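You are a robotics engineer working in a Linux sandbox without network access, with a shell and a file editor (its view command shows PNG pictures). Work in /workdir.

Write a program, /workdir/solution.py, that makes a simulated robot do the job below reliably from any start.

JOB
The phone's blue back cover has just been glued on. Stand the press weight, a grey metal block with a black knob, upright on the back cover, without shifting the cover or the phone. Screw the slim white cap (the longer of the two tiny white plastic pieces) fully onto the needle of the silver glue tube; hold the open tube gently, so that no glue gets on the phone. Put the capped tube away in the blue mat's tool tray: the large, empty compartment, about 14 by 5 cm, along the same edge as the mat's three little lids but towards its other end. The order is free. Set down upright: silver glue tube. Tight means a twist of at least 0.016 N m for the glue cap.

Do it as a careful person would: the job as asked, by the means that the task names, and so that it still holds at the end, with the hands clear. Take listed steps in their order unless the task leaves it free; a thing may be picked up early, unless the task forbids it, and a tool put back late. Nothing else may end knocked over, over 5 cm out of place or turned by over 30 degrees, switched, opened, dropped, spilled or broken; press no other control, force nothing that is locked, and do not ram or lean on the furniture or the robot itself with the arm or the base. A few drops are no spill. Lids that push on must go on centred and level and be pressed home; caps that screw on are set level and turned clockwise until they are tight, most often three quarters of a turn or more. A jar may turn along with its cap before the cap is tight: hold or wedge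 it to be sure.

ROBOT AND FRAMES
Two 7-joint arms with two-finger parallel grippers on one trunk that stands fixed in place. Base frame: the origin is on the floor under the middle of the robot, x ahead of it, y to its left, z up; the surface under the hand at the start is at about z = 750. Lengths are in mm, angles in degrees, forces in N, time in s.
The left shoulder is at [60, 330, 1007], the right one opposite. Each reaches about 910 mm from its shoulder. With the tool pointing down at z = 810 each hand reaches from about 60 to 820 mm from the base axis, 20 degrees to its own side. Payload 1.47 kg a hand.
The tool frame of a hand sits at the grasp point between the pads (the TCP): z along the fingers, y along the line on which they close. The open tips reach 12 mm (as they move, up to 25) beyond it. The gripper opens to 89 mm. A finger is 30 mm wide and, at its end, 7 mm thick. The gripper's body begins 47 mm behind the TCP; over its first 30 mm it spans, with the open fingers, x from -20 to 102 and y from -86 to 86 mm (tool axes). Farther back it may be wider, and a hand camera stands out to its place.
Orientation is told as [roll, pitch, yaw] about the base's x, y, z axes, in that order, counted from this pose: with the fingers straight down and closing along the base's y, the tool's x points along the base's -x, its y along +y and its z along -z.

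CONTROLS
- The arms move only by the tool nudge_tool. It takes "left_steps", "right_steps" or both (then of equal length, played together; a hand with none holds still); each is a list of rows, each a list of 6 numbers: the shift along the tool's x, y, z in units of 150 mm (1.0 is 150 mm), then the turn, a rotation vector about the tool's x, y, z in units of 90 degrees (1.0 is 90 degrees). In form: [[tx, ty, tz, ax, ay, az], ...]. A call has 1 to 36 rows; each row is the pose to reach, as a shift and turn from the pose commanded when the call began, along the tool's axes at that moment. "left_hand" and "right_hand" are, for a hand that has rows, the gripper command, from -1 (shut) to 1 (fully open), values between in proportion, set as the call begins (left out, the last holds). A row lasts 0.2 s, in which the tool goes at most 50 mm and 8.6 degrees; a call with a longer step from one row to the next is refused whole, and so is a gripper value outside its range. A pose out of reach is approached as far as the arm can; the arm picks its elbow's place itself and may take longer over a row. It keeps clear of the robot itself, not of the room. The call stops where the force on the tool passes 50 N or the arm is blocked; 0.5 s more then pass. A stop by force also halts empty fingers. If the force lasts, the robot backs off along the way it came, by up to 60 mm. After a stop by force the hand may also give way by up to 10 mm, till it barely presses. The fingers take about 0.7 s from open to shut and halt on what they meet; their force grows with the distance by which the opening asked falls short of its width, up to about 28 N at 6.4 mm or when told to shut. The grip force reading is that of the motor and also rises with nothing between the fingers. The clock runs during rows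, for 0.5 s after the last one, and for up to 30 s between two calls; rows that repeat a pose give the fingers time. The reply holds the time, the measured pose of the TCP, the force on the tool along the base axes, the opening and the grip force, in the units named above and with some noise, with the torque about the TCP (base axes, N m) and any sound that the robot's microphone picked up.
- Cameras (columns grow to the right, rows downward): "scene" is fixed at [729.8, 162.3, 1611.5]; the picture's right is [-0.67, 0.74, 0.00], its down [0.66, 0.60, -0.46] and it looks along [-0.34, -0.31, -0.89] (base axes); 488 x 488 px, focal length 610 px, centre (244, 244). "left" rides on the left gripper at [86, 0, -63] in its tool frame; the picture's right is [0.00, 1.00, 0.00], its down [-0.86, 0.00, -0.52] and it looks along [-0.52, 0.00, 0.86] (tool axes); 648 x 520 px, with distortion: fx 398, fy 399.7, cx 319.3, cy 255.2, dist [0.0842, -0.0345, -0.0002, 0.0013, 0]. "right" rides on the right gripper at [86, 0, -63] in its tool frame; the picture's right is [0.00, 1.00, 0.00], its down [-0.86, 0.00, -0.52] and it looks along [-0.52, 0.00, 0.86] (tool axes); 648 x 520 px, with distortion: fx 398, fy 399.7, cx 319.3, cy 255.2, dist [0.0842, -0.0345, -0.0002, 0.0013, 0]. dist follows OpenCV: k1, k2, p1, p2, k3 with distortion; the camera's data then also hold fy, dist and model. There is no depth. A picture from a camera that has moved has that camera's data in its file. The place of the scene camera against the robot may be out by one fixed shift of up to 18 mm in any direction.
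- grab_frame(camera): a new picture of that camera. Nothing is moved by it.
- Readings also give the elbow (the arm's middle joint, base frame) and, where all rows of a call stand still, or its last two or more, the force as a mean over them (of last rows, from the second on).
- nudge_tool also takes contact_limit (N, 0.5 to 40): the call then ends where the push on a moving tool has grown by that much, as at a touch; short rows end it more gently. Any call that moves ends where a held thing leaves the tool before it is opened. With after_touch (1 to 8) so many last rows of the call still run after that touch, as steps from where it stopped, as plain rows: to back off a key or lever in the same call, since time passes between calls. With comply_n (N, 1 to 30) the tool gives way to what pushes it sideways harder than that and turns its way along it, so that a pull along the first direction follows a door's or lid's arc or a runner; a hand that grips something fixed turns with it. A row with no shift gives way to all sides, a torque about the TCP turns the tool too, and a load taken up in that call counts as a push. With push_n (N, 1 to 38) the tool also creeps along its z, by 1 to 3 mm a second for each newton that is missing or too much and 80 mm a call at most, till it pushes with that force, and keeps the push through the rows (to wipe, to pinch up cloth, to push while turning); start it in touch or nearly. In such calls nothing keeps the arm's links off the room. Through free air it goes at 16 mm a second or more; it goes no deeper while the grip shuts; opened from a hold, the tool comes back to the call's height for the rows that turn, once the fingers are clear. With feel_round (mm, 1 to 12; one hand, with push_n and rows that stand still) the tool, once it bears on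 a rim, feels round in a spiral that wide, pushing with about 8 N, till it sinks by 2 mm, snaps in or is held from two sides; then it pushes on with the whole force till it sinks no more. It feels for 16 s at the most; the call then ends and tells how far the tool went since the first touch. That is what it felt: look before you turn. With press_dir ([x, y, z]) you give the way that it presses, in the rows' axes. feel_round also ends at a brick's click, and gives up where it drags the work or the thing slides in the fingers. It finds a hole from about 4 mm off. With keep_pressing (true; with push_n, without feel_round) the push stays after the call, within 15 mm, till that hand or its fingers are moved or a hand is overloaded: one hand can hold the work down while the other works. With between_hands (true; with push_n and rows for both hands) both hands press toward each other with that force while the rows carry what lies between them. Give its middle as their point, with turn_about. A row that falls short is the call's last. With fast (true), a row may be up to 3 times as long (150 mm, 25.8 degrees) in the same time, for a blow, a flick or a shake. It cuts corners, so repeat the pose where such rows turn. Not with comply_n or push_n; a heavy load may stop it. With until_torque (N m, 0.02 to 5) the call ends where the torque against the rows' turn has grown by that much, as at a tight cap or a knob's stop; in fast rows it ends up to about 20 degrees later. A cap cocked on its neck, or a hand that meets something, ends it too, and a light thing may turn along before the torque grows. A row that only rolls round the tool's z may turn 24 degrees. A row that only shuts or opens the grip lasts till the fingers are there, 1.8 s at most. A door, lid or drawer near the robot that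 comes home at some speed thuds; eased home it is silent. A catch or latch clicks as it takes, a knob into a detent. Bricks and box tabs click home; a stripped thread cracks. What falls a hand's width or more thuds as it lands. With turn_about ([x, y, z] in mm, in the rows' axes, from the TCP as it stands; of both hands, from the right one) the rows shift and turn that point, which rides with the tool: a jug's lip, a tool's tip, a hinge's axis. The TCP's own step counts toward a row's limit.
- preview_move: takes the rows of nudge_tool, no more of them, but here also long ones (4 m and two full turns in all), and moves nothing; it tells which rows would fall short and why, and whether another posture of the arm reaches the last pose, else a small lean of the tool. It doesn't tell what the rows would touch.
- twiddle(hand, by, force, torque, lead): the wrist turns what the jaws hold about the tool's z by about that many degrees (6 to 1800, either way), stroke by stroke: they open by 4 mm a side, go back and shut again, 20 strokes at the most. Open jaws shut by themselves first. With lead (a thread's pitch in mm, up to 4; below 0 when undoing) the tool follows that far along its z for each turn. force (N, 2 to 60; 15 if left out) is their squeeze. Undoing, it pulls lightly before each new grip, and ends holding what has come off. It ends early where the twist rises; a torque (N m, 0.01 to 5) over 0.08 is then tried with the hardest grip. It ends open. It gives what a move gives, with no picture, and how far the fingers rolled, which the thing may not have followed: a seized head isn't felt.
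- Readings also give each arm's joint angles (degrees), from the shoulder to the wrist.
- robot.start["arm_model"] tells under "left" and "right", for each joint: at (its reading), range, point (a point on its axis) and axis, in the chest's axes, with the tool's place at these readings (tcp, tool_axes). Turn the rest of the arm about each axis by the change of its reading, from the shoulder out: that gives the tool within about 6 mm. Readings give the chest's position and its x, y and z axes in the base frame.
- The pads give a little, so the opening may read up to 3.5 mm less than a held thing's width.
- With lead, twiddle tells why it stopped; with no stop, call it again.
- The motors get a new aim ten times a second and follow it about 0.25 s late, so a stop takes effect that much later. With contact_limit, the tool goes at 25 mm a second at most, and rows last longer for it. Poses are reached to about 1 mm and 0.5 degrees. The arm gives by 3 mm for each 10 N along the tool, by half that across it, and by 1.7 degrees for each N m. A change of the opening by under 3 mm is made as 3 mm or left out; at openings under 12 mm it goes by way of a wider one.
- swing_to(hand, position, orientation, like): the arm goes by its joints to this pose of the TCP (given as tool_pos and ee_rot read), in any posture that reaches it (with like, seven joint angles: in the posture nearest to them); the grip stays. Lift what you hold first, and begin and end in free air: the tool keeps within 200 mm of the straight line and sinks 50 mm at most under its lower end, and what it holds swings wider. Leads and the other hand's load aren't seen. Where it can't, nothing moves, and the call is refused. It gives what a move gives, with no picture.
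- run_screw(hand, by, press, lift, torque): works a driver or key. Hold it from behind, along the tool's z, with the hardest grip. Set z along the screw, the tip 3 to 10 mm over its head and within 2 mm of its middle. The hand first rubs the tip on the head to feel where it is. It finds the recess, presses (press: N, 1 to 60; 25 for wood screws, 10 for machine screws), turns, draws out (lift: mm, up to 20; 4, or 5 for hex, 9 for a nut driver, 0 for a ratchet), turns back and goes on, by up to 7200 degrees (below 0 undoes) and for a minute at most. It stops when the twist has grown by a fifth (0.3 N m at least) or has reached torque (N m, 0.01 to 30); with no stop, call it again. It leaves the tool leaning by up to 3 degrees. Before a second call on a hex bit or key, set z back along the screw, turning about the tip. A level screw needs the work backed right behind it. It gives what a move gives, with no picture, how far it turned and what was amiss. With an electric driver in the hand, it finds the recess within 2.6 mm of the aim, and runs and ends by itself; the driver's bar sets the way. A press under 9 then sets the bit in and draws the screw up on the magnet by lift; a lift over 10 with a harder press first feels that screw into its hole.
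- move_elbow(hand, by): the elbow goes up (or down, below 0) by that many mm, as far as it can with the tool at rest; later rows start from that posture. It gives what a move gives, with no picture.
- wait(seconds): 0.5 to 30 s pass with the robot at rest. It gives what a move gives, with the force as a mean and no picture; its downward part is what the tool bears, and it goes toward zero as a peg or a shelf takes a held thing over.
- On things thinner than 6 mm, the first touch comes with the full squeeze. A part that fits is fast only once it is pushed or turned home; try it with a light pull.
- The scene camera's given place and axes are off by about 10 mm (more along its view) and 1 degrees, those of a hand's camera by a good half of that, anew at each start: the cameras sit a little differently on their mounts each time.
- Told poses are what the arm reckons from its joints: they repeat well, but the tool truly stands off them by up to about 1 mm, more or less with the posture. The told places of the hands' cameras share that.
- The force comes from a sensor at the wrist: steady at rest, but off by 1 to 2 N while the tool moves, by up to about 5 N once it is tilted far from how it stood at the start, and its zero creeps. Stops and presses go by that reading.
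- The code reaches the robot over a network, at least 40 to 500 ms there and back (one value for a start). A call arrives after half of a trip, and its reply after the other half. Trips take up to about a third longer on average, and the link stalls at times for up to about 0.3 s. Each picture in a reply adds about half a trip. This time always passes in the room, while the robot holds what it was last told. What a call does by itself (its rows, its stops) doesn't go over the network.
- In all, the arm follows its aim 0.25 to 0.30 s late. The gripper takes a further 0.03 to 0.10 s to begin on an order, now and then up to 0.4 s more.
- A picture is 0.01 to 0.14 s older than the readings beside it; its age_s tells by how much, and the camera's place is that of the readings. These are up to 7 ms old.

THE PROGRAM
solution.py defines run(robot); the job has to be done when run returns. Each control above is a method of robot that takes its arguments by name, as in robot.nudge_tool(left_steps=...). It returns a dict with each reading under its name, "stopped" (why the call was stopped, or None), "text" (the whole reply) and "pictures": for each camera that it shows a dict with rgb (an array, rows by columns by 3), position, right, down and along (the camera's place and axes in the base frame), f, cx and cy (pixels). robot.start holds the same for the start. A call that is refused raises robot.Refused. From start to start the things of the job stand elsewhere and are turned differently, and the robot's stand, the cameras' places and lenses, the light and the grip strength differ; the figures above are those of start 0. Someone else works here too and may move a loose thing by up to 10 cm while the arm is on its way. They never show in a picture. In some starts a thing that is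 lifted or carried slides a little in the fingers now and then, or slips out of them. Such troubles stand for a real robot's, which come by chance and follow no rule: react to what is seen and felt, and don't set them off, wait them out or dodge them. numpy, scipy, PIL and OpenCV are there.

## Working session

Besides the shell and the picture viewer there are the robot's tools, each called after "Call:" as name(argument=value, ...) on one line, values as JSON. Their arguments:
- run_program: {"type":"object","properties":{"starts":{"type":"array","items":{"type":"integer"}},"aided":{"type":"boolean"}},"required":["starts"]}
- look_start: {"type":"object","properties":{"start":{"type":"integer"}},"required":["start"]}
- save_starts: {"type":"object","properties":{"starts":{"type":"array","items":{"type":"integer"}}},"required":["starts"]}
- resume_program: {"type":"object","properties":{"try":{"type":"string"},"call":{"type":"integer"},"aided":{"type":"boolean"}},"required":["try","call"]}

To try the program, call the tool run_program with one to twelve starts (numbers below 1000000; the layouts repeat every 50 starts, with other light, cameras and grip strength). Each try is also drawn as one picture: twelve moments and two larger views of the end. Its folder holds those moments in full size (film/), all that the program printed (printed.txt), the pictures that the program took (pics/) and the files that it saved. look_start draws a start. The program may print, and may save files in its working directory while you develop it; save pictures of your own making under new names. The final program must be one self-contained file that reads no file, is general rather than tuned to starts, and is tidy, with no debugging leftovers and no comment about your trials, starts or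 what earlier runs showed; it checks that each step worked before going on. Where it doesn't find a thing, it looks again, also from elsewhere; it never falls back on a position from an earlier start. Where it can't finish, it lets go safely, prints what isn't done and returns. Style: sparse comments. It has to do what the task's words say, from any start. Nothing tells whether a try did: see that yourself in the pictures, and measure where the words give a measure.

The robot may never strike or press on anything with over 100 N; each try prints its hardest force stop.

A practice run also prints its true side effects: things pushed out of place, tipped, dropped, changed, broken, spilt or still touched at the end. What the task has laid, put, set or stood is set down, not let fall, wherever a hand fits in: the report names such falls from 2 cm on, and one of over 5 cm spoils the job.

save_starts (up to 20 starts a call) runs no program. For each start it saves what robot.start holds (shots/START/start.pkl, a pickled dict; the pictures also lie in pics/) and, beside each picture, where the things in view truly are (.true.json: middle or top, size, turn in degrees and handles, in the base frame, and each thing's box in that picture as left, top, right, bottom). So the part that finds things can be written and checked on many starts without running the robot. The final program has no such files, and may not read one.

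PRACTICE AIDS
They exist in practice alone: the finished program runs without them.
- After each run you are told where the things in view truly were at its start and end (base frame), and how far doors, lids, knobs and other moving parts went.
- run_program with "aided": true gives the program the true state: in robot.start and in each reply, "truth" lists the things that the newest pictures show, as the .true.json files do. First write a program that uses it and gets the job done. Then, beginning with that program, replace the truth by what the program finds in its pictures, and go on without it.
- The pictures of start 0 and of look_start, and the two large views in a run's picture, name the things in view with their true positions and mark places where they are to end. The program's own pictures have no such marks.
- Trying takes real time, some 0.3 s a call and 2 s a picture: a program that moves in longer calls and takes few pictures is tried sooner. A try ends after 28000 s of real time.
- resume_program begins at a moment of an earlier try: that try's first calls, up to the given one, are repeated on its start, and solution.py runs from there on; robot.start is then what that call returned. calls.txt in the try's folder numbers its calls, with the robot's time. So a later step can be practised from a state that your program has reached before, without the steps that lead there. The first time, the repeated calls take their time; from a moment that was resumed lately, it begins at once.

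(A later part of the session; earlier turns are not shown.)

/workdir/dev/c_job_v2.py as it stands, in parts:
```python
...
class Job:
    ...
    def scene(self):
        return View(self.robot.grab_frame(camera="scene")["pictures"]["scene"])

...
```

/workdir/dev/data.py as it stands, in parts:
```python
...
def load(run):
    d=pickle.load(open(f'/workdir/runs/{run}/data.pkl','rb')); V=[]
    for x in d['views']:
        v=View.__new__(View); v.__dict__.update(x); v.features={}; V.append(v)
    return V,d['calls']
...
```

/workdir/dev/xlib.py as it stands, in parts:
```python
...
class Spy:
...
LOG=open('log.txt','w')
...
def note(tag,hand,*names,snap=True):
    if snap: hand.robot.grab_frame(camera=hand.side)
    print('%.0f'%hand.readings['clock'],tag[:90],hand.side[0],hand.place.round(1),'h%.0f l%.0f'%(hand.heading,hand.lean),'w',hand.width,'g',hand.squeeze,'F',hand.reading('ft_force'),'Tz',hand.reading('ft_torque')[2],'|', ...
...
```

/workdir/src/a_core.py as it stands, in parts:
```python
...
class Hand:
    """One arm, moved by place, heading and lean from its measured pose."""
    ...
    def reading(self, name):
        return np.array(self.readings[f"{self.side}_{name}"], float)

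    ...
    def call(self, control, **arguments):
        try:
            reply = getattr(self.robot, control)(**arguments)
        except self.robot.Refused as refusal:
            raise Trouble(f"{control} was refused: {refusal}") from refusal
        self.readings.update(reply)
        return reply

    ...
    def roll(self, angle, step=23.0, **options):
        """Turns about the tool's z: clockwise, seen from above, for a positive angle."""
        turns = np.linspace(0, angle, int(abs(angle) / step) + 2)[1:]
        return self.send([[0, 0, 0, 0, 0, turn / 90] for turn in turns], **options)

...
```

```bash
cd /workdir && cut -c1-170 runs/037_start7/log.txt | head -120
```

```text
0 STEP survey
4   travel l [ 400.  380. 1000.] h-90 l0 [ -8. -26.  -1. 136.  -0.  70. -98.]
8   travel r [ 400. -380. 1000.] h90 l-0 [ -8. -26.  -1. 137.  -0.  69. -98.]
8      fit v- mat r400 [520.  -54.4 753. ] a90 sc 0.85 
15   travel l [590. -54. 945.] h0 l50 [ 81.  26. -46. 111. -51.  18.  89.]
15   mount [ 1.8  1.2 -6.5]
22   travel l [401. 380. 999.] h-90 l0 [ -7. -26.  -1. 136.  -0.  70. -98.]
28   travel r [590. -55. 944.] h-0 l50 [ 91.  20. -67. 125. -64.   7.  94.]
28   mount [-2.3  1.   1.7]
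34   travel r [ 456.  -55. 1085.] h-0 l31 [ 37. -17.   5. 124. -24.  52.  54.]
34      fit v0 mat r200 [508.  -80.8 753. ] a90 sc 0.85 
34      fit v0 cover r150 [482.8 -24.  763. ] a96 sc 0.79 err [-1.2  1. ] | [484, -25, 762] y-90 t1
34 STEP find_tube
38   travel r [ 385. -219. 1064.] h19 l45 [ 19. -62.   0. 166.   0.  32.   0.]
38      fit v1 lying open tube r280 [ 499.6 -162.2  753. ] a81 sc 0.66 err [-1.4 -0.2] | [501, -162, 766] y171 t90
38      fit v1 lying capped tube r280 [482.   35.2 753. ] a93 sc 0.69 err [-19.  197.2] | [501, -162, 766] y171 t90
38      fit v1 standing open tube r280 [ 484.5 -167.   753. ] a50 sc 0.43 err [-16.5  -5. ] | [501, -162, 766] y171 t90
38      fit v1 standing capped tube r280 [ 485.1 -157.7  753. ] a58 sc 0.55 err [-15.9   4.3] | [501, -162, 766] y171 t90
45   travel r [ 422. -192.  919.] h21 l45 [  2. -26.  35. 159. 117.   1. -97.]
45      fit v2 lying open tube r110 [ 500.2 -162.   753. ] a81 sc 0.74 err [-0.8 -0. ] | [501, -162, 766] y171 t90
45      fit v2 lying capped tube r110 [ 500.2 -161.6  753. ] a81 sc 0.53 err [-0.8  0.4] | [501, -162, 766] y171 t90
45      fit v2 standing open tube r110 [ 484.9 -165.2  753. ] a58 sc 0.43 err [-16.1  -3.2] | [501, -162, 766] y171 t90
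45      fit v2 standing capped tube r110 [ 478.6 -187.4  753. ] a68 sc 0.53 err [-22.4 -25.4] | [501, -162, 766] y171 t90
45 STEP stand_tube
54   travel r [ 503. -142.  820.] h81 l-12 [ 18.  19.   9. 118. -16.  52. -43.]
54      fit v3 lying open tube r16 [ 501.2 -164.6  753. ] a81 sc 0.81 err [ 0.2 -2.6] | [501, -162, 766] y171 t90
57   feel False r [ 503.3 -142.4  781.2] h81 l-12 w46.0 g0.0 F[-0.3  0.1  0.2] Tz-0.01
57      fit v4 lying open tube r18 [ 500.8 -165.4  753. ] a81 sc 0.79 err [-0.2 -3.4] | [501, -162, 766] y171 t90
59   grip 29.3 r [ 503.4 -142.4  781.3] h81 l-12 w31.6 g5.1 F[0.1 0.1 0.7] Tz0.00
66   tilt [  0.5 180.3] [488, -225, 816] y-180 t0
71   feel True r [ 487.8 -240.3  825.7] h90 l78 w31.6 g5.5 F[0.  0.2 0.2] Tz-0.03
72   grip 55.0 r [ 487.9 -240.7  825.9] h90 l78 w55.2 g0.0 F[-0.2 -0.4  0.8] Tz-0.05
78   travel r [ 510. -317.  839.] h104 l75 [ -36.   44.   14.   99.   44.   94. -146.]
78      fit v6 standing open tube r25 [ 514.6 -194.   753. ] a108 sc 0.21 err [26.5 83. ] | [488, -277, 762] y-179 t78
78      fit v6 standing capped tube r25 [ 500.3 -196.4  753. ] a102 sc 0.19 err [12.3 80.6] | [488, -277, 762] y-179 t78
78   TROUBLE the standing open tube is not where it was looked for
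81   grip 73.2 r [ 510.1 -317.6  839.1] h104 l75 w73.2 g0.1 F[-0.2  0.2  0. ] Tz-0.05
83 STEP find_tube
87   travel r [ 385. -219. 1065.] h19 l45 [ 19. -62.   0. 166.   0.  32.   0.]
87      fit v7 lying open tube r280 [ 487.2 -277.4  753. ] a271 sc 0.86 err [-0.8 -0.4] | [488, -277, 762] y-179 t78
87      fit v7 lying capped tube r280 [481.4  35.8 753. ] a93 sc 0.69 err [ -6.6 312.8] | [488, -277, 762] y-179 t78
87      fit v7 standing open tube r280 [ 471.8 -295.6  753. ] a102 sc 0.39 err [-16.2 -18.6] | [488, -277, 762] y-179 t78
87      fit v7 standing capped tube r280 [ 472.5 -278.   753. ] a112 sc 0.52 err [-15.5  -1. ] | [488, -277, 762] y-179 t78
96   travel r [ 405. -288.  919.] h7 l46 [ 31. -47. -46. 172. -98.  15.  68.]
96      fit v8 lying open tube r110 [ 488.2 -277.4  753. ] a271 sc 0.88 err [ 0.2 -0.4] | [488, -277, 762] y-179 t78
96      fit v8 lying capped tube r110 [ 491.2 -278.   753. ] a277 sc 0.50 err [ 3.2 -1. ] | [488, -277, 762] y-179 t78
96      fit v8 standing open tube r110 [ 468. -254.  753.] a94 sc 0.37 err [-20.  23.] | [488, -277, 762] y-179 t78
96      fit v8 standing capped tube r110 [ 469.5 -254.3  753. ] a88 sc 0.51 err [-18.5  22.7] | [488, -277, 762] y-179 t78
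96 STEP stand_tube
104   travel r [ 488. -298.  822.] h-89 l-12 [ -0.   7.   0. 136.  19.  39.  74.]
104      fit v9 lying open tube r16 [ 488.2 -272.   753. ] a271 sc 0.85 err [0.2 5. ] | [488, -277, 762] y-179 t78
108   feel False r [ 488.4 -297.4  781. ] h-89 l-12 w46.4 g0.1 F[-0.4  0.5  0.3] Tz0.00
108      fit v10 lying open tube r18 [ 488.6 -269.4  753. ] a270 sc 0.78 err [0.6 7.6] | [488, -277, 762] y-179 t78
110   grip 29.3 r [ 488.7 -297.7  782. ] h-89 l-12 w31.6 g3.6 F[-0.1  0.   2.1] Tz0.01
111   grip 38.0 r [ 488.4 -297.2  781.5] h-89 l-12 w37.6 g0.0 F[0.1 0.7 0.8] Tz0.01
113   grip 28.2 r [ 488.6 -297.2  782. ] h-89 l-12 w31.2 g7.2 F[-0.5  0.4  2.7] Tz0.02
129   tilt [-16.    0.2] [487, -224, 809] y4 t15
132   tilt [-22.5   0.1] [488, -230, 807] y4 t16
136   tilt [ 21.  180.2] [488, -239, 806] y3 t27
142   feel True r [ 488.3 -242.6  823.7] h90 l60 w29.6 g4.3 F[-0.4  0.3 -0.3] Tz-0.06
144   grip 55.0 r [ 488.4 -242.6  823.8] h90 l60 w55.2 g0.0 F[-0.3  0.2  0. ] Tz-0.05
154   travel r [ 510. -318.  839.] h104 l75 [ -36.   44.   14.  100.   44.   94. -146.]
154      fit v14 standing open tube r25 [ 513.8 -194.   753. ] a108 sc 0.21 err [24.8 57. ] | [489, -251, 768] y3 t88
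154      fit v14 standing capped tube r25 [ 500.  -196.9  753. ] a309 sc 0.15 err [11.  54.1] | [489, -251, 768] y3 t88
154   TROUBLE the standing open tube is not where it was looked for
157   grip 73.2 r [ 510.2 -317.8  839.3] h104 l75 w73.2 g0.1 F[-0.1  0.3  0. ] Tz-0.04
159 STEP find_tube
164   travel r [ 385. -219. 1065.] h19 l45 [ 19. -62.   0. 166.   0.  32.  -0.]
164      fit v15 lying open tube r280 [ 487.6 -252.2  753. ] a273 sc 0.68 err [-1.4 -1.2] | [489, -251, 768] y3 t88
164      fit v15 lying capped tube r280 [481.   35.6 753. ] a93 sc 0.69 err [ -8.  286.6] | [489, -251, 768] y3 t88
164      fit v15 standing open tube r280 [ 473.2 -251.3  753. ] a112 sc 0.39 err [-15.8  -0.3] | [489, -251, 768] y3 t88
164      fit v15 standing capped tube r280 [ 474.  -258.8  753. ] a112 sc 0.57 err [-15.   -7.8] | [489, -251, 768] y3 t88
170   travel r [ 406. -267.  919.] h10 l45 [ 19. -35.  12. 176.  64.  -9. -45.]
170      fit v16 lying open tube r110 [ 488.6 -251.6  753. ] a274 sc 0.77 err [-0.4 -0.6] | [489, -251, 768] y3 t88
170      fit v16 lying capped tube r110 [ 488.6 -252.8  753. ] a273 sc 0.48 err [-0.4 -1.8] | [489, -251, 768] y3 t88
170      fit v16 standing open tube r110 [ 467.2 -229.6  753. ] a97 sc 0.37 err [-21.8  21.4] | [489, -251, 768] y3 t88
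170      fit v16 standing capped tube r110 [ 469.8 -228.6  753. ] a88 sc 0.48 err [-19.2  22.3] | [489, -251, 768] y3 t88
170 STEP stand_tube
179   travel r [ 490. -272.  821.] h-86 l-12 [  1.   7.   3. 135.  18.  39.  75.]
179      fit v17 lying open tube r16 [ 478.8 -253.6  753. ] a269 sc 0.03 err [-34.2 -88.6] | [513, -165, 766] y9 t90
179   TROUBLE the lying open tube is not where it was looked for
181   grip 64.0 r [ 490.  -271.7  820.9] h-86 l-12 w64.0 g0.1 F[-0.3 -0.1  0.2] Tz-0.01
183 STEP find_tube
187   travel r [ 385. -219. 1065.] h19 l45 [ 19. -62.   0. 166.   0.  32.   0.]
187      fit v18 lying open tube r280 [ 511.6 -165.4  753. ] a279 sc 0.67 err [-1.4 -0.4] | [513, -165, 766] y9 t90
187      fit v18 lying capped tube r280 [482.   35.6 753. ] a93 sc 0.69 err [-31.  200.6] | [513, -165, 766] y9 t90
187      fit v18 standing open tube r280 [ 494.7 -180.   753. ] a113 sc 0.38 err [-18.3 -15.1] | [513, -165, 766] y9 t90
187      fit v18 standing capped tube r280 [470.1 -37.7 753. ] a-2 sc 0.46 err [-42.9 127.3] | [513, -165, 766] y9 t90
194   travel r [ 434. -194.  919.] h20 l45 [ 52. -22. -14. 168.  60. -20. -48.]
194      fit v19 lying open tube r110 [ 512. -166.  753.] a279 sc 0.78 err [-1. -1.] | [513, -165, 766] y9 t90
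194      fit v19 lying capped tube r110 [ 512.2 -167.   753. ] a279 sc 0.57 err [-0.8 -2. ] | [513, -165, 766] y9 t90
194      fit v19 standing open tube r110 [473.8 -51.4 753. ] a312 sc 0.40 err [-39.2 113.6] | [513, -165, 766] y9 t90
194      fit v19 standing capped tube r110 [ 491.2 -146.5  753. ] a98 sc 0.48 err [-21.8  18.5] | [513, -165, 766] y9 t90
194 STEP stand_tube
204   travel r [ 515. -186.  821.] h-81 l-12 [  9.  14.   5. 127.  17.  40.  81.]
204      fit v20 lying open tube r16 [ 513.  -163.2  753. ] a278 sc 0.84 err [0.  1.8] | [513, -165, 766] y9 t90
207   feel False r [ 515.7 -186.   781.6] h-81 l-12 w45.6 g0.1 F[-0.2 -0.2 -0.1] Tz0.00
207      fit v21 lying open tube r18 [ 513.  -162.6  753. ] a278 sc 0.77 err [0.  2.4] | [513, -165, 766] y9 t90
209   grip 29.3 r [ 515.7 -186.   781.9] h-81 l-12 w31.2 g6.7 F[-0.4  0.   0. ] Tz0.03
225   tilt [  2.  179.9] [487, -225, 815] y180 t2
228   tilt [  0.  180.1] [490, -226, 821] y180 t1
232   feel True r [ 492.8 -243.8  839.3] h90 l80 w31.2 g6.9 F[ 0.   0.6 -0.8] Tz-0.04
234   grip 55.0 r [ 492.1 -244.   839.1] h90 l80 w54.8 g0.1 F[ 0.1 -0.1  0. ] Tz-0.03
244   travel r [ 510. -318.  838.] h104 l75 [ -36.   44.   14.   99.   44.   95. -146.]
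244      fit v24 standing open tube r25 [ 514.7 -194.   753. ] a118 sc 0.20 err [20.7 83. ] | [494, -277, 762] y179 t78
244      fit v24 standing capped tube r25 [ 500.8 -196.6  753. ] a265 sc 0.17 err [ 6.8 80.4] | [494, -277, 762] y179 t78
244   TROUBLE the standing open tube is not where it was looked for
246   grip 72.8 r [ 510.4 -317.5  838.6] h104 l75 w72.8 g0.1 F[-0.2  0.4 -0.1] Tz-0.04
248 STEP find_tube
254   travel r [ 386. -219. 1065.] h19 l45 [ 19. -62.  -0. 166.   0.  32.  -0.]
254      fit v25 lying open tube r280 [ 492.8 -277.8  753. ] a269 sc 0.86 err [-1.2 -0.8] | [494, -277, 762] y179 t78
254      fit v25 lying capped tube r280 [482.   35.2 753. ] a93 sc 0.68 err [-12.  312.2] | [494, -277, 762] y179 t78
254      fit v25 standing open tube r280 [ 475.8 -296.3  753. ] a96 sc 0.40 err [-18.2 -19.3] | [494, -277, 762] y179 t78
254      fit v25 standing capped tube r280 [ 477.  -278.6  753. ] a109 sc 0.52 err [-17.   -1.6] | [494, -277, 762] y179 t78
260   travel r [ 410. -288.  919.] h7 l45 [ 19. -34.   9. 176.  66. -11. -47.]
260      fit v26 lying open tube r110 [ 493.2 -277.2  753. ] a269 sc 0.87 err [-0.8 -0.2] | [494, -277, 762] y179 t78
260      fit v26 lying capped tube r110 [ 494.6 -278.   753. ] a273 sc 0.48 err [ 0.6 -1. ] | [494, -277, 762] y179 t78
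260      fit v26 standing open tube r110 [ 475.6 -288.9  753. ] a97 sc 0.39 err [-18.4 -11.9] | [494, -277, 762] y179 t78
260      fit v26 standing capped tube r110 [ 475.1 -255.   753. ] a88 sc 0.51 err [-18.9  22. ] | [494, -277, 762] y179 t78
260 STEP stand_tube
```

```bash
cd /workdir && for s in 35 28 30; do echo "== $s"; grep -v "fit v" runs/037_start$s/log.txt | grep -v "travel" | cut -c1-130; done
```

```text
== 35
0 STEP survey
14   mount [-10.8   4.5  15.4]
26   mount [-2.4  0.1  2.1]
30 STEP find_tube
42 STEP stand_tube
54   feel False r [554.  -42.2 780.9] h81 l-12 w46.0 g0.0 F[-0.1  0.2  0. ] Tz0.00
57   grip 29.3 r [554.2 -42.2 781.3] h81 l-12 w31.6 g5.6 F[0.  0.4 0.4] Tz0.00
63   tilt [  0. 180.] [509, -125, 815] y-180 t0
68   feel True r [ 509.7 -139.2  825.5] h90 l78 w31.6 g5.6 F[0.2 0.2 0. ] Tz-0.01
70   grip 55.0 r [ 509.7 -139.2  825.5] h90 l78 w55.4 g0.2 F[ 0.   0.1 -0.1] Tz-0.01
75 STEP cap_tube
101   feel True l [531.4 201.9 781.2] h-85 l45 w21.4 g0.1 F[-0.5  0.7  0.4] Tz0.06
104   grip 0.0 l [531.4 201.9 782.5] h-85 l45 w8.2 g28.2 F[-0.4  0.6  0.3] Tz0.04
126   feel False l [ 483.3 -125.6  869.9] h-180 l-48 w8.2 g28.6 F[0.  0.2 0.1] Tz-0.04
129   feel True l [ 483.3 -125.7  864.9] h-180 l-48 w8.2 g27.5 F[0.4 0.5 0.9] Tz-0.04
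131   grip 26.0 l [ 483.  -124.8  864.9] h-180 l-48 w26.5 g0.2 F[0.2 0.5 0.4] Tz-0.06
141 STEP place_weight
169   feel False r [ 874.  -232.3  806.2] h7 l45 w49.9 g0.1 F[-0.2  0.   0.3] Tz-0.03
172   grip 0.0 r [ 873.8 -232.8  806.3] h7 l45 w22.2 g28.0 F[-0.8 -1.   0.3] Tz0.00
188   feel True r [532.4  64.4 819.8] h94 l45 w21.8 g27.5 F[ 0.3 -0.3 -6.1] Tz0.00
191   grip 50.0 r [532.   64.5 819.4] h94 l45 w49.5 g0.0 F[0.1 0.1 0. ] Tz0.01
198 STEP stow
219   feel False r [ 510.8 -125.   873.1] h159 l-0 w23.8 g0.2 F[ 0.   0.1 -0.1] Tz-0.01
223   grip 0.0 r [ 511.  -124.9  873.3] h160 l-0 w9.0 g28.1 F[0.1 0.2 0. ] Tz0.00
228   roll 200 False r [ 511.5 -123.8  872.1] h-40 l-0 w9.0 g28.3 F[-0.9  0.   5.7] Tz-0.01 turned 0
230   grip 22.0 r [ 511.7 -125.1  872.4] h-41 l-0 w21.8 g0.1 F[ 0.1  0.1 -0.1] Tz-0.01
240   grip 0.0 r [ 510.6 -124.7  872.7] h160 l0 w8.2 g28.1 F[0.2 0.1 0.1] Tz-0.01
244   roll 182 False r [ 512.6 -125.2  871.9] h-22 l0 w8.2 g28.2 F[ 0.4 -1.1  7. ] Tz-0.01 turned 200
247   grip 22.0 r [ 510.8 -124.8  870.8] h-22 l-1 w22.2 g0.0 F[0.  0.2 0. ] Tz-0.01
256   grip 0.0 r [ 511.  -125.5  872.9] h159 l0 w8.2 g27.8 F[ 0.   0.1 -0.2] Tz-0.02
262   roll 203 True r [ 511.2 -124.1  872. ] h2 l0 w8.2 g28.4 F[-0.1 -0.1  0.3] Tz-0.01 turned 382
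264   roll 12 False r [ 511.8 -122.   871.8] h-10 l0 w8.2 g28.0 F[-1.8  0.9  6.2] Tz0.00 turned 540
266   TROUBLE the right hand lost what it held
267   grip 18.0 r [ 511.6 -123.6  891.2] h-10 l0 w17.9 g0.2 F[ 0.   0.2 -0.1] Tz-0.01
269 STEP find_tube
280 STEP stand_tube
295   feel False r [ 489.7 -196.   781.4] h-107 l-12 w46.0 g0.1 F[0. 0. 0.] Tz-0.01
297   grip 29.3 r [ 489.7 -196.   782.3] h-107 l-12 w32.0 g5.8 F[-0.1  0.3  2. ] Tz0.00
314   tilt [-19.5  -0. ] [509, -121, 807] y3 t16
318   TROUBLE the right hand lost what it held
319   grip 48.0 r [ 509.2 -140.4  835.4] h90 l58 w48.0 g0.1 F[-0.1  0.1  0. ] Tz-0.02
322 STEP find_tube
334 STEP stand_tube
348   feel False r [ 514.8 -194.5  781.6] h-85 l-12 w46.4 g0.1 F[0.  0.  0.1] Tz0.00
350   grip 29.3 r [ 514.8 -194.7  781.8] h-85 l-12 w32.0 g5.9 F[-0.3 -0.3  0.9] Tz-0.01
355   TROUBLE the right hand lost what it held
357   grip 46.9 r [ 528.5 -179.4  818.6] h-70 l12 w46.8 g0.0 F[-0.2  0.1  0. ] Tz0.00
359 STEP find_tube
371 STEP stand_tube
384   feel False r [ 524.7 -198.8  780.9] h-76 l-12 w46.0 g0.0 F[-0.1  0.2  0. ] Tz-0.01
386   grip 29.3 r [ 525.5 -198.5  781.6] h-76 l-12 w32.0 g5.8 F[0.7 1.  1.5] Tz0.02
402   tilt [ -1.5 180.1] [509, -126, 815] y-178 t0
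407   feel True r [ 509.6 -138.6  826.6] h90 l78 w31.2 g4.8 F[0.  0.1 0.6] Tz-0.01
408   grip 55.0 r [ 509.6 -138.6  826.6] h90 l78 w55.8 g0.1 F[0.  0.  0.2] Tz-0.01
418 STEP stow
436   feel False r [ 509.6 -126.   872.8] h5 l0 w24.6 g0.1 F[0.1 0.1 0.1] Tz0.00
438   TROUBLE the standing capped tube is not where it was looked for
440   grip 42.6 r [ 509.6 -125.9  873. ] h5 l0 w42.5 g0.1 F[ 0.  -0.2  0.2] Tz0.00
442 STEP find_tube
452 STEP stow
478   feel False r [ 509.9 -126.   873.7] h5 l-0 w23.8 g0.0 F[-0.1  0.1  0.1] Tz0.01
480   TROUBLE the standing capped tube is not where it was looked for
482   grip 41.8 r [ 509.5 -125.5  872.6] h5 l0 w41.7 g0.1 F[0.1 0.2 0. ] Tz0.01
484 STEP find_tube
494 STEP stow
521   feel False r [ 510.1 -125.8  873. ] h4 l-0 w23.8 g0.1 F[0.1 0.1 0.3] Tz0.00
522   TROUBLE the standing capped tube is not where it was looked for
524   grip 41.8 r [ 508.9 -125.8  873. ] h4 l-0 w41.7 g0.0 F[0.  0.1 0.3] Tz0.00
526 STEP find_tube
536 STEP stow
563   feel False r [ 509.8 -127.   872.5] h4 l0 w24.6 g0.0 F[-0.1  0.1  0.2] Tz0.00
567   TROUBLE the standing capped tube is not where it was looked for
569   grip 42.6 r [ 509.4 -126.7  872.6] h4 l-0 w42.5 g0.0 F[-0.1  0.   0.1] Tz0.00
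571 STEP find_tube
590 END [530, 75, 788] y-86 t1 [533, 75, 762] y-90 t1 [509, -126, 806] y-178 t0 [509, -126, 850] y-80 t0
== 28
0 STEP survey
13   mount [-2.2  1.5 -4.4]
25   mount [-4.5  0.9 -3.5]
29 STEP find_tube
41 STEP stand_tube
53   feel False r [ 453.  -141.3  780.9] h81 l-12 w45.6 g0.1 F[ 0.4 -0.1  0. ] Tz-0.01
55   grip 29.3 r [ 453.  -141.3  781.2] h81 l-12 w31.5 g3.6 F[0.8 0.  0.6] Tz0.00
56   grip 38.0 r [ 453.  -141.3  781.2] h81 l-12 w38.1 g0.1 F[ 0.4  0.  -0.1] Tz0.00
57   grip 28.2 r [ 453.  -141.3  781.3] h81 l-12 w31.2 g7.2 F[ 0.6 -0.4  0.3] Tz-0.01
64   tilt [  0.5 180.1] [492, -224, 816] y-180 t1
69   feel True r [ 491.8 -239.1  826.6] h90 l78 w31.2 g6.7 F[-0.1 -0.8 -1.3] Tz-0.08
70   grip 55.0 r [ 491.8 -239.1  826.6] h90 l78 w54.3 g0.0 F[-0.2 -1.  -1.8] Tz-0.09
76 STEP cap_tube
97   feel True l [431.3 101.8 781. ] h-85 l45 w22.5 g0.1 F[-0.2  0.5  0.2] Tz-0.03
100   grip 0.0 l [431.4 101.7 782.1] h-85 l45 w8.1 g28.1 F[-0.2  0.2  0.4] Tz-0.05
120   feel False l [ 466.9 -224.   870.3] h-180 l-48 w8.1 g28.1 F[-0.5 -1.6  0.3] Tz0.18
123   feel True l [ 467.1 -224.3  864.1] h-180 l-48 w8.1 g28.1 F[-0.4 -1.6  1.4] Tz0.18
125   grip 26.0 l [ 467.1 -224.3  864.1] h-180 l-48 w26.4 g0.0 F[-0.5 -1.6  0.7] Tz0.19
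134 STEP place_weight
160   feel False r [ 660.9 -212.8  810.1] h11 l15 w49.5 g0.2 F[-1.1 -0.2  0. ] Tz0.00
162   grip 0.0 r [ 661.  -213.1  810.5] h11 l15 w23.7 g27.8 F[-0.7 -0.8  0.1] Tz-0.02
175   feel True r [426.  -23.8 823.6] h-17 l15 w23.7 g28.1 F[-1.2  0.2 -5.7] Tz0.04
177   grip 50.0 r [426.  -24.  822.5] h-17 l15 w50.1 g0.1 F[-1.   0.   0.1] Tz0.02
184 STEP stow
203   feel False r [ 495.4 -225.4  872.1] h148 l0 w23.7 g0.0 F[0.  0.  0.3] Tz0.01
206   grip 0.0 r [ 494.6 -225.4  873.3] h149 l-0 w8.7 g27.8 F[ 0.  -0.2  0.1] Tz0.01
209   roll 200 True r [ 495.4 -225.   872.7] h29 l0 w8.7 g28.2 F[-0.5  0.   0.7] Tz0.01 turned 0
212   grip 22.0 r [ 495.3 -224.9  876.7] h29 l-0 w21.6 g0.1 F[-0.1 -0.1  0. ] Tz0.01
222   grip 0.0 r [ 494.7 -225.8  873. ] h148 l-0 w8.4 g27.9 F[-0.4  0.3  0. ] Tz0.01
224   roll 200 True r [ 496.1 -225.3  873. ] h122 l-0 w8.4 g28.1 F[-0.3 -0.1  0.8] Tz0.00 turned 119
226   grip 22.0 r [ 495.8 -225.5  876.7] h122 l-0 w21.6 g0.0 F[0.  0.1 0. ] Tz0.00
233   grip 0.0 r [ 494.1 -225.1  872.7] h148 l-0 w8.7 g27.7 F[-0.3  0.2 -0.2] Tz0.00
235   roll 200 True r [ 496.  -225.   872.5] h70 l0 w8.7 g27.8 F[-0.2  0.   0.5] Tz0.01 turned 146
238   roll 42 False r [ 497.4 -225.3  872.3] h28 l0 w8.7 g28.1 F[-0.8 -0.4  4.8] Tz0.01 turned 224
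248   feel True r [ 569.9 -185.4  877.6] h90 l0 w8.7 g27.6 F[0.  0.2 0.5] Tz0.01
250   grip 30.0 r [ 569.9 -185.4  877.5] h90 l0 w30.0 g0.0 F[-0.1 -0.2  0.2] Tz0.01
252   TROUBLE the standing capped tube is not where it was looked for
254   grip 48.0 r [ 569.9 -185.7  927.4] h90 l0 w48.0 g0.0 F[ 0.1  0.3 -0.2] Tz0.00
255 STEP find_tube
267 STEP stand_tube
278   feel False r [ 636.2 -219.9  779. ] h-36 l-12 w45.9 g0.1 F[0.8 0.  0.8] Tz0.02
280   grip 29.3 r [ 636.2 -220.6  779.5] h-36 l-12 w30.9 g3.8 F[ 0.3 -1.9  2.4] Tz0.05
282   grip 38.0 r [ 636.2 -219.4  779.1] h-36 l-12 w38.1 g0.1 F[0.9 0.8 1.9] Tz0.00
283   grip 28.2 r [ 636.1 -220.7  779.4] h-36 l-12 w30.9 g5.1 F[ 0.2 -0.8  2.9] Tz0.04
288   TROUBLE the right hand lost what it held
290   grip 46.5 r [ 608.8 -196.2  826.7] h-11 l25 w45.9 g0.0 F[-1.2  0.2  0.4] Tz0.02
292 STEP find_tube
303 STEP stand_tube
315   feel False r [ 636.8 -212.4  778.6] h-25 l-12 w45.9 g0.1 F[0.4 0.2 0. ] Tz0.02
317   grip 29.3 r [ 636.9 -212.4  778.9] h-25 l-12 w31.2 g3.8 F[0.5 0.1 0. ] Tz0.01
318   grip 38.0 r [ 636.9 -212.4  778.9] h-25 l-12 w38.4 g0.1 F[0.3 0.1 0. ] Tz0.01
320   grip 28.2 r [ 636.9 -212.5  779. ] h-25 l-12 w30.9 g5.3 F[ 0.  -0.1  0.4] Tz0.02
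330   tilt [-4.  0.] [494, -222, 817] y-9 t6
334   tilt [-2. -0.] [494, -222, 806] y-9 t1
337   tilt [-1.5  0. ] [494, -223, 806] y-9 t1
341   feel True r [ 493.3 -240.   836.3] h90 l69 w29.7 g3.3 F[-0.2 -0.3 -1.9] Tz-0.08
343   grip 55.0 r [ 493.4 -240.   836.5] h90 l69 w55.2 g0.0 F[-0.2 -0.4 -1.4] Tz-0.08
353 STEP stow
370   feel False r [ 495.3 -222.9  872.9] h-10 l0 w23.7 g0.0 F[-0.2  0.6  0.5] Tz0.02
374   grip 0.0 r [ 495.3 -222.9  873.2] h-10 l0 w8.4 g27.8 F[-0.2  0.7  0.6] Tz0.02
388   feel True r [ 570.2 -184.9  873.2] h90 l0 w8.4 g27.5 F[-0.2  0.3  0.6] Tz0.02
389   grip 30.0 r [ 570.2 -184.8  873.2] h90 l0 w30.3 g0.1 F[-0.1  0.3  0.2] Tz0.02
391 STEP check
410 END [430, -25, 788] y-93 t1 [433, -25, 762] y-90 t1 [571, -184, 806] y90 t0 [571, -184, 851] y92 t0
== 30
0 STEP survey
13   mount [-4.9 -7.   3.4]
26   mount [ 4.8 -0.7 -7.7]
31 STEP find_tube
42 STEP stand_tube
50   TROUBLE the lying open tube is not where it was looked for
51   grip 64.0 r [454.1 -42.3 820.8] h81 l-12 w64.0 g0.0 F[-0.3 -0.2 -0.2] Tz0.02
54 STEP find_tube
63 STEP stand_tube
74   feel False r [429.6 -83.4 781. ] h91 l-12 w45.6 g0.1 F[ 0.   0.2 -0.1] Tz0.00
76   grip 29.3 r [429.5 -83.3 781.4] h91 l-12 w31.6 g8.2 F[-0.1 -0.3  0.4] Tz-0.01
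82   tilt [  0.  179.8] [494, -125, 817] y-180 t0
87   feel True r [ 494.4 -139.6  825.1] h90 l78 w31.6 g8.4 F[3.4 0.7 0.7] Tz0.48
88   grip 55.0 r [ 494.4 -139.6  825.1] h90 l78 w54.8 g0.0 F[3.6 0.5 0.3] Tz0.53
94 STEP cap_tube
100    REFUSED swing_to it found no way there; nothing moved
100   TROUBLE swing_to was refused: it found no way there; nothing moved
105   TROUBLE the cap is not where it was looked for
109   TROUBLE the cap is not where it was looked for
113   TROUBLE the cap is not where it was looked for
117   TROUBLE the cap is not where it was looked for
117   TROUBLE the cap is nowhere to be seen
119   grip 72.8 r [ 531.3 -212.5  839.1] h113 l75 w72.8 g0.1 F[ 2.6  0.8 -0.4] Tz0.38
125 STEP find_tube
137 STEP cap_tube
150    REFUSED swing_to it found no way there; nothing moved
150   TROUBLE swing_to was refused: it found no way there; nothing moved
154   TROUBLE the cap is not where it was looked for
158   TROUBLE the cap is not where it was looked for
162   TROUBLE the cap is not where it was looked for
166   TROUBLE the cap is not where it was looked for
166   TROUBLE the cap is nowhere to be seen
169   grip 72.8 r [ 530.3 -212.9  839.1] h112 l75 w72.8 g0.1 F[ 2.7  0.9 -0.3] Tz0.40
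174 STEP find_tube
186 STEP cap_tube
198    REFUSED swing_to it found no way there; nothing moved
198   TROUBLE swing_to was refused: it found no way there; nothing moved
203   TROUBLE the cap is not where it was looked for
207   TROUBLE the cap is not where it was looked for
211   TROUBLE the cap is not where it was looked for
215   TROUBLE the cap is not where it was looked for
215   TROUBLE the cap is nowhere to be seen
218   grip 72.8 r [ 530.2 -212.8  838.8] h113 l75 w72.8 g0.0 F[ 2.5  1.  -0.2] Tz0.37
223 STEP find_tube
234 STEP cap_tube
264   feel True l [430.6 202.  781.1] h-85 l45 w21.6 g0.0 F[ 0.3  0.1 -0.1] Tz-0.03
267   grip 0.0 l [430.6 202.  781.9] h-85 l45 w8.8 g28.1 F[ 0.2  0.1 -0.5] Tz-0.03
286   feel False l [ 469.5 -126.4  870.2] h-180 l-48 w8.8 g28.3 F[0.1 0.  0. ] Tz0.02
289   feel True l [ 469.4 -125.3  864.4] h-180 l-48 w8.8 g28.1 F[0.  0.  0.7] Tz0.02
291   grip 26.0 l [ 470.7 -125.7  864.3] h-180 l-48 w25.6 g0.0 F[ 0.1 -0.2 -0.1] Tz0.03
299 STEP place_weight
329   feel False l [665.   61.8 810.2] h-23 l15 w50.4 g0.1 F[ 0.   0.  -0.3] Tz0.00
332   grip 0.0 l [664.8  61.3 810.1] h-24 l15 w22.8 g27.5 F[-0.1 -0.4 -0.4] Tz-0.13
342   feel True l [428.5  75.7 822.7] h-35 l15 w22.0 g28.6 F[-0.1 -0.1 -6.9] Tz-0.01
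344   grip 50.0 l [428.7  75.6 821.7] h-35 l15 w49.6 g0.1 F[ 0.1  0.2 -0.3] Tz-0.02
353 STEP stow
372   feel False r [ 496.6 -126.3  872.2] h160 l-0 w23.6 g0.1 F[0.  0.  0.6] Tz0.00
375   grip 0.0 r [ 496.8 -126.2  873.5] h160 l-0 w8.8 g28.3 F[0.  0.1 0.8] Tz-0.01
378   roll 200 True r [ 496.9 -125.6  873.1] h69 l0 w8.8 g28.2 F[-0.3  0.   1. ] Tz-0.01 turned 0
381   grip 22.0 r [ 497.  -125.8  877.1] h69 l0 w21.6 g0.1 F[ 0.  -0.2  0.7] Tz0.00
390   grip 0.0 r [ 496.4 -126.8  872.8] h160 l0 w0.0 g22.7 F[0.1 0.  0.7] Tz-0.01
390   TROUBLE the cap is not between the fingers
391   grip 18.0 r [ 496.4 -126.8  872.8] h160 l0 w18.0 g0.1 F[0.  0.  0.7] Tz-0.01
393 STEP find_tube
404 STEP stand_tube
416   feel False r [ 499.6 -198.4  781. ] h-88 l-12 w46.0 g0.0 F[ 0.  -0.2  0.4] Tz-0.01
418   grip 29.3 r [ 499.7 -198.6  782.1] h-88 l-12 w31.6 g4.2 F[ 0.3 -0.1  2.5] Tz-0.01
420   grip 38.0 r [ 500.3 -198.6  781.5] h-88 l-12 w37.6 g0.1 F[1.3 0.  2. ] Tz0.01
421   grip 28.4 r [ 499.  -198.7  781.8] h-88 l-12 w31.2 g8.5 F[-1.1 -0.5  4.6] Tz0.03
437   tilt [-12.    0.1] [495, -121, 816] y0 t13
440   tilt [ 0.5 -0.1] [495, -127, 812] y-1 t2
444   feel True r [ 495.3 -141.5  830.2] h90 l66 w31.2 g8.3 F[2.4 0.4 1. ] Tz0.32
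445   grip 55.0 r [ 495.3 -141.5  830.2] h90 l66 w55.2 g0.0 F[2.5 0.2 1. ] Tz0.33
454 STEP stow
469   feel False r [ 494.4 -126.3  872.3] h160 l-0 w24.4 g0.0 F[-0.2 -0.1  0.6] Tz0.00
473   grip 0.0 r [ 494.3 -125.7  872.5] h160 l-0 w8.8 g28.3 F[-0.3 -0.2  0.7] Tz-0.01
478   roll 200 False r [ 494.9 -124.5  871.5] h-40 l-0 w8.4 g28.2 F[0.6 0.1 4.5] Tz-0.01 turned 91
480   grip 22.0 r [ 494.6 -126.1  872.5] h-40 l-0 w21.6 g0.1 F[ 0.  -0.1  0.6] Tz0.00
489   grip 0.0 r [ 493.9 -125.9  872.5] h160 l0 w8.8 g28.4 F[0.2 0.  0.6] Tz0.00
492   roll 90 False r [ 494.6 -125.7  872. ] h70 l1 w8.8 g27.7 F[-0.1  0.6  5.8] Tz0.00 turned 291
494   grip 22.0 r [ 493.8 -126.2  873. ] h70 l-1 w21.6 g0.0 F[-0.1 -0.2  0.8] Tz-0.01
499   grip 0.0 r [ 493.2 -125.7  872.9] h160 l-0 w8.8 g27.7 F[ 0.2 -0.2  0.7] Tz-0.01
503   roll 204 True r [ 494.1 -125.1  872.1] h-14 l0 w8.8 g28.5 F[-0.2 -0.3  1.3] Tz-0.02 turned 381
504   roll 6 False r [ 495.2 -123.8  871.7] h-19 l0 w8.8 g27.9 F[-0.7 -0.1  5.4] Tz0.03 turned 555
518   feel True r [572.6 -85.8 872.1] h90 l0 w8.8 g28.0 F[-0.2 -0.1  0.8] Tz0.00
520   grip 30.0 r [572.6 -85.8 872.1] h90 l0 w29.6 g0.1 F[ 0.  -0.1  0.6] Tz0.00
522 STEP check
540 END [433, 73, 788] y99 t1 [434, 75, 762] y-90 t1 [573, -86, 806] y91 t0 [573, -86, 850] y-166 t0
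```

View /workdir/runs/037_start7/film.png

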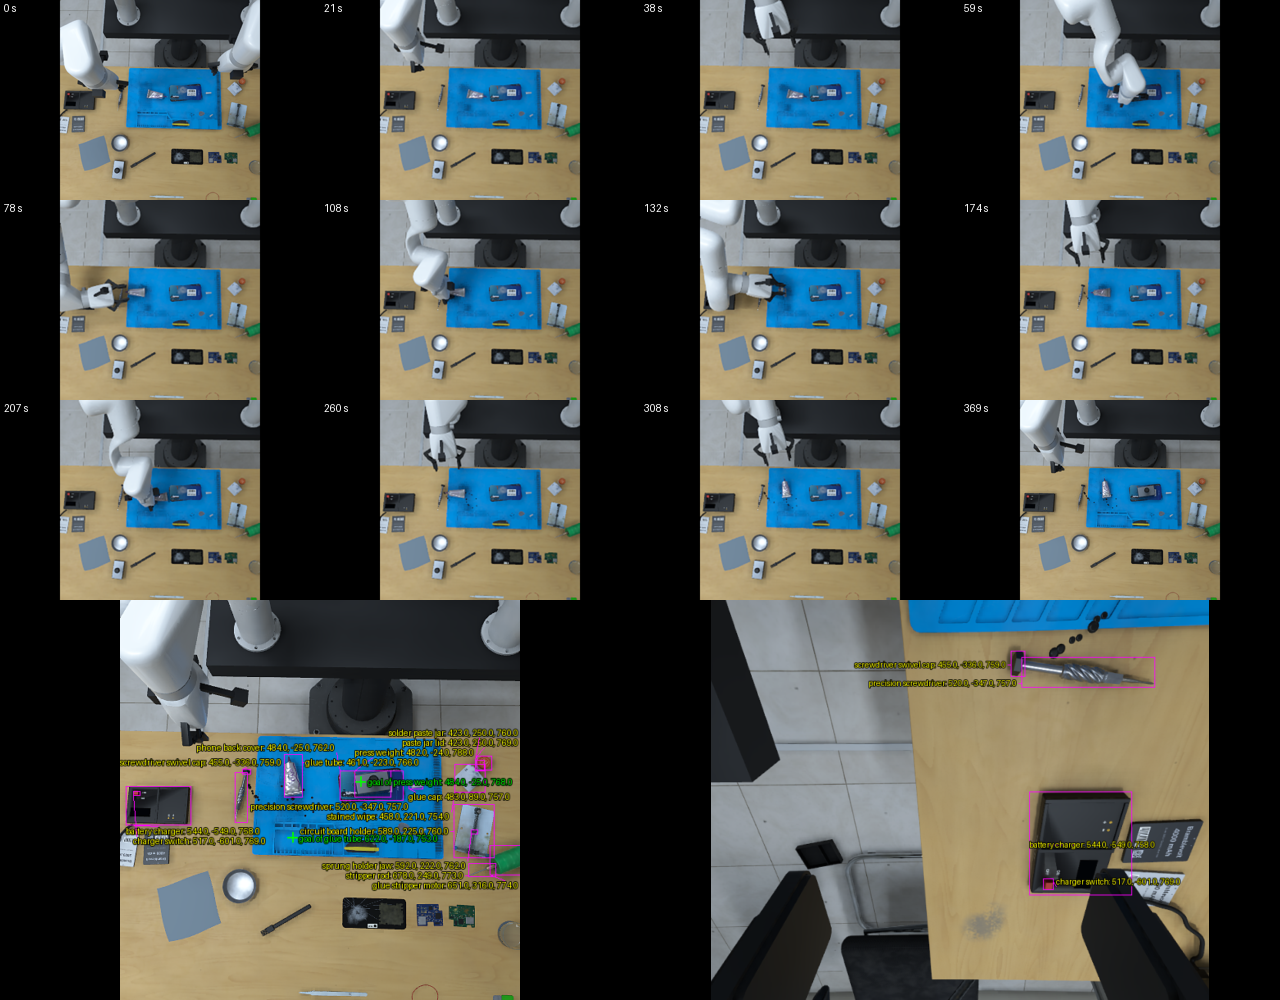

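```bash
cd /workdir && ls dev runs | tr '\n' ' '; echo; sed -n 1,5p runs/036_start0/calls.txt | cut -c1-250; grep -n "until_torque\|push_n" runs/036_start0/calls.txt | cut -c1-220; grep -n "" runs/037_start7/calls.txt | sed -n 24,42p | cut -c1-160
```

```text
dev: build.sh c_job_v2.py chk.py data.py e1.py e10.py e11.py e12.py e13.py e14.py e15.py e2.py e3.py e4.py e5.py e6.py e7.py e8.py e9.py ev.py explib.py fing.py fing2.py fm.npy g1.py g2.py g3.py g4.py g5.py g6.py handeye.py harness.py ik.py lst.py mont.py sh.py summ.py t1.py t2.py t3.py t4.py t5.py t6.py t7.py t8.py xlib.py  runs: 004_start0 005_start0 006_start0 007_start0 008_start0 009_start0 010_start0 010_start2 010_start8 011_start0 012_start0 013_start0 014_start0 015_start0 016_start0 017_start0 018_start0 019_start0 020_start0 021_start0 022_start0 022_start1 022_start3 023_start1 024_start0 025_start13 025_start28 025_start31 025_start33 025_start35 025_start7 026_start13 027_start13 028_start13 029_start0 029_start13 030_start13 031_start13 032_start31 032_start33 032_start35 032_start7 033_start31 034_start33 035_start0 035_start2 036_start0 036_start31 037_start13 037_start28 037_start30 037_start33 037_start35 037_start7 
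1 2.0 s swing_to
2 2.8 s nudge_tool
3 5.3 s swing_to
4 6.1 s nudge_tool
5 6.2 s grab_frame
24:24 45.6 s grab_frame
25:25 49.0 s nudge_tool
26:26 51.5 s swing_to
27:27 53.7 s nudge_tool
28:28 54.0 s grab_frame
29:29 57.2 s nudge_tool
30:30 57.5 s grab_frame
31:31 59.2 s nudge_tool
32:32 64.6 s nudge_tool
33:33 65.6 s nudge_tool
34:34 65.9 s grab_frame
35:35 70.8 s nudge_tool
36:36 72.2 s nudge_tool
37:37 74.2 s nudge_tool
38:38 75.6 s swing_to
39:39 77.6 s nudge_tool
40:40 77.9 s grab_frame
41:41 80.6 s nudge_tool
42:42 82.6 s nudge_tool
```

```bash
cd /workdir && grep -n "fit v\|STEP\|travel\|REFUSED" runs/037_start30/log.txt | sed -n '/STEP cap_tube/,+22p' | head -24 | cut -c1-150; echo ....; grep "fit v" runs/037_start35/log.txt | awk '$1>425 && $1<440' | cut -c1-150
```

```text
52:94 STEP cap_tube
53:94      fit v10 standing open tube r25 [ 495.4 -126.5  753. ] a181 sc 0.83 err [ 0.4 -1.5] | [495, -125, 806] y-180 t0
54:94      fit v10 standing capped tube r25 [ 495.3 -126.   753. ] a182 sc 0.43 err [ 0.3 -1. ] | [495, -125, 806] y-180 t0
55:100   travel l [ 341.  207. 1065.] h-24 l45 [ 24. -75.   0. 169.   1.  41.  -0.]
56:100      fit v11 cap r280 [432.  187.6 753. ] a275 sc 0.92 err [ 0.  -1.4] | [432, 189, 757] y-175 t92
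57:100    REFUSED swing_to it found no way there; nothing moved
59:105   travel l [ 596.   21. 1065.] h-30 l45 [ 26.   1.   4. 121.  -1.  13.   1.]
60:105      fit v12 cap r280 [ 553.  -262.6  753. ] a289 sc 0.70 err [ 121.  -451.6] | [432, 189, 757] y-175 t92
61:105      fit v12 cap r12 [ 552.6 -264.9  750. ] a289 sc 0.70 err [ 120.6 -453.9] | [432, 189, 757] y-175 t92
63:109   travel l [ 583.  224. 1065.] h-11 l45 [-27. -19.  39. 136.  33.  16. -25.]
64:109      fit v13 cap r280 [915.4  54.7 753. ] a91 sc 0.72 err [ 483.4 -134.3] | [432, 189, 757] y-175 t92
65:109      fit v13 cap r12 [917.8  53.6 750. ] a91 sc 0.72 err [ 485.8 -135.4] | [432, 189, 757] y-175 t92
67:113   travel l [ 557. -185. 1065.] h-46 l45 [  6.  26.  46.  94. -40.  25.  26.]
68:113      fit v14 cap r280 [365.6   6.8 753. ] a313 sc 0.63 err [ -66.4 -182.2] | [432, 189, 757] y-175 t92
70:117   travel l [ 368.    6. 1065.] h-46 l45 [ 46. -34.   0. 152.  -0.  17.   0.]
71:117      fit v15 cap r280 [575.2  70.5 753. ] a90 sc 0.66 err [ 143.2 -118.5] | [432, 189, 757] y-175 t92
75:125   travel l [ 400.  379. 1000.] h-90 l-0 [ -7. -26.  -1. 136.  -0.  70. -98.]
76:125 STEP find_tube
77:130   travel r [ 350. -144. 1064.] h33 l45 [ 32. -62.   0. 166.   0.  32.  -0.]
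78:130      fit v16 lying open tube r280 [425.6  76.2 753. ] a256 sc 0.39 err [-69.4 201.2] | [495, -125, 806] y-180 t0
79:130      fit v16 lying capped tube r280 [432.2 136.4 753. ] a92 sc 0.69 err [-62.8 261.4] | [495, -125, 806] y-180 t0
80:130      fit v16 standing open tube r280 [ 493.8 -124.7  753. ] a177 sc 0.79 err [-1.2  0.3] | [495, -125, 806] y-180 t0
81:130      fit v16 standing capped tube r280 [ 493.8 -124.7  753. ] a177 sc 0.50 err [-1.2  0.3] | [495, -125, 806] y-180 t0
87:137 STEP cap_tube
....
432      fit v42 standing capped tube r10 [ 509.4 -125.2  753. ] a181 sc 0.81 err [0.4 0.8] | [509, -126, 806] y-178 t0
432      fit v43 standing capped tube r10 [ 509.2 -125.4  753. ] a189 sc 0.80 err [0.2 0.6] | [509, -126, 806] y-178 t0
438      fit v44 standing capped tube r10 [ 509.4 -125.9  753. ] a192 sc 0.37 err [0.4 0.1] | [509, -126, 806] y-178 t0
```

```bash
cd /workdir && awk '$2>222 && $2<250' runs/036_start0/calls.txt; cat dev/xlib.py | head -40; ls runs/036_start0/pics | head -3; python3 - <<'E'
import pickle
s=pickle.load(open('shots/0/start.pkl','rb'))
print([k for k in s]); 
E
python3 -c "
import json,glob
t=json.load(open(glob.glob('/workdir/shots/0/pics/*scene.true.json')[0]))
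for x in (t if isinstance(t,list) else t['things']):
    if 'glue tube' in x['name'] or 'glue cap' in x['name']: print(x)
"
```

```text
141 222.7 s nudge_tool
142 225.2 s nudge_tool
143 226.0 s nudge_tool
144 226.8 s nudge_tool
145 227.8 s nudge_tool
146 229.2 s nudge_tool
147 233.1 s nudge_tool
148 234.4 s nudge_tool
149 236.0 s nudge_tool
150 241.0 s nudge_tool
151 242.0 s nudge_tool
152 246.1 s nudge_tool
153 247.3 s nudge_tool
154 249.3 s nudge_tool
155 249.4 s grab_frame

TR={}
class Spy:
    def __init__(s,r): s.r=r; s.start=r.start; s.Refused=r.Refused; s.keep(r.start)
    def keep(s,rep):
        for t in rep.get('truth',[]): TR[t['name']]=t
        return rep
    def __getattr__(s,n):
        return lambda **k: s.keep(getattr(s.r,n)(**k))
LOG=open('log.txt','w')
def brief(n):
    t=TR.get(n); return '%s y%d t%d'%([int(v) for v in t['centre']],t['yaw'],t['tilt']) if t else '-'
def note(tag,hand,*names,snap=True):
    if snap: hand.robot.grab_frame(camera=hand.side)
    print('%.0f'%hand.readings['clock'],tag[:90],hand.side[0],hand.place.round(1),'h%.0f l%.0f'%(hand.heading,hand.lean),'w',hand.width,'g',hand.squeeze,'F',hand.reading('ft_force'),'Tz',hand.reading('ft_torque')[2],'|',*[brief(n) for n in names or ['glue tube']],file=LOG,flush=True)
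def setup(robot):
    robot=Spy(robot); rd=dict(robot.start); L,R=Hand(robot,'left',rd),Hand(robot,'right',rd)
    for h in (L,R): h.park(); h.mount=(CAMERA_PLACE,CAMERA_AXES)
    robot.grab_frame(camera='scene')
    return robot,L,R
def tube():
    t=TR['glue tube']; return np.array(t['centre']),t['yaw']-90
def fingers_below(lean): return FINGER_TIP*np.cos(np.radians(lean))+FINGER_HALF_WIDTH*abs(np.sin(np.radians(lean)))
000_left.json
000_left.png
000_right.json
['stopped', 'text', 'clock', 'left_tool_pos', 'left_ee_rot', 'left_ft_force', 'left_ft_torque', 'left_width', 'left_finger_force', 'left_joint angles', 'left_elbow', 'right_tool_pos', 'right_ee_rot', 'right_ft_force', 'right_ft_torque', 'right_width', 'right_finger_force', 'right_joint angles', 'right_elbow', 'chest position', 'chest axes', 'pictures', 'arm_model']
{'name': 'glue tube', 'centre': [501.0, -112.0, 766.0], 'size': [42.0, 27.0, 106.0], 'yaw': 171.0, 'tilt': 90, 'foot_top_z': [753.0, 780.0], 'box': [180, 253, 232, 308]}
{'name': 'glue cap', 'centre': [483.0, 139.0, 757.0], 'size': [9.0, 9.0, 26.0], 'yaw': -175.0, 'tilt': 92, 'foot_top_z': [752.0, 762.0], 'box': [334, 375, 355, 391]}
```

```bash
cd /workdir && cp solution.py dev/solution_ctx4.py && cat > dev/x1.py <<'E'
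def run(robot):
    robot=Spy(robot); rd=dict(robot.start); R=Hand(robot,'right',rd)
    h0=R.heading
    def tq():
        a=[]
        for _ in range(4):
            R.call('wait',seconds=0.5); a.append(R.reading('ft_torque')[2])
        return np.round(a,3)
    note('start %s'%tq(),R,'glue tube','glue cap')
    R.roll(125,12,push_n=10,keep_pressing=True)
    note('%.0f %s'%(386+h0-R.heading,tq()),R,'glue tube','glue cap')
    for i in range(17):
        r=R.call('nudge_tool',right_steps=[[0,0,0,0,0,4/90]]*2,push_n=10,keep_pressing=True)
        if i==0: print(r['text'],file=LOG)
        note('%.0f %s %s'%(386+h0-R.heading,tq(),[l for l in r['text'].split('\n') if 'sound' in l or 'heard' in l]),R,'glue tube','glue cap')
E
cat src/a_core.py dev/xlib.py dev/x1.py > solution.py
```

```text
(no output)
```

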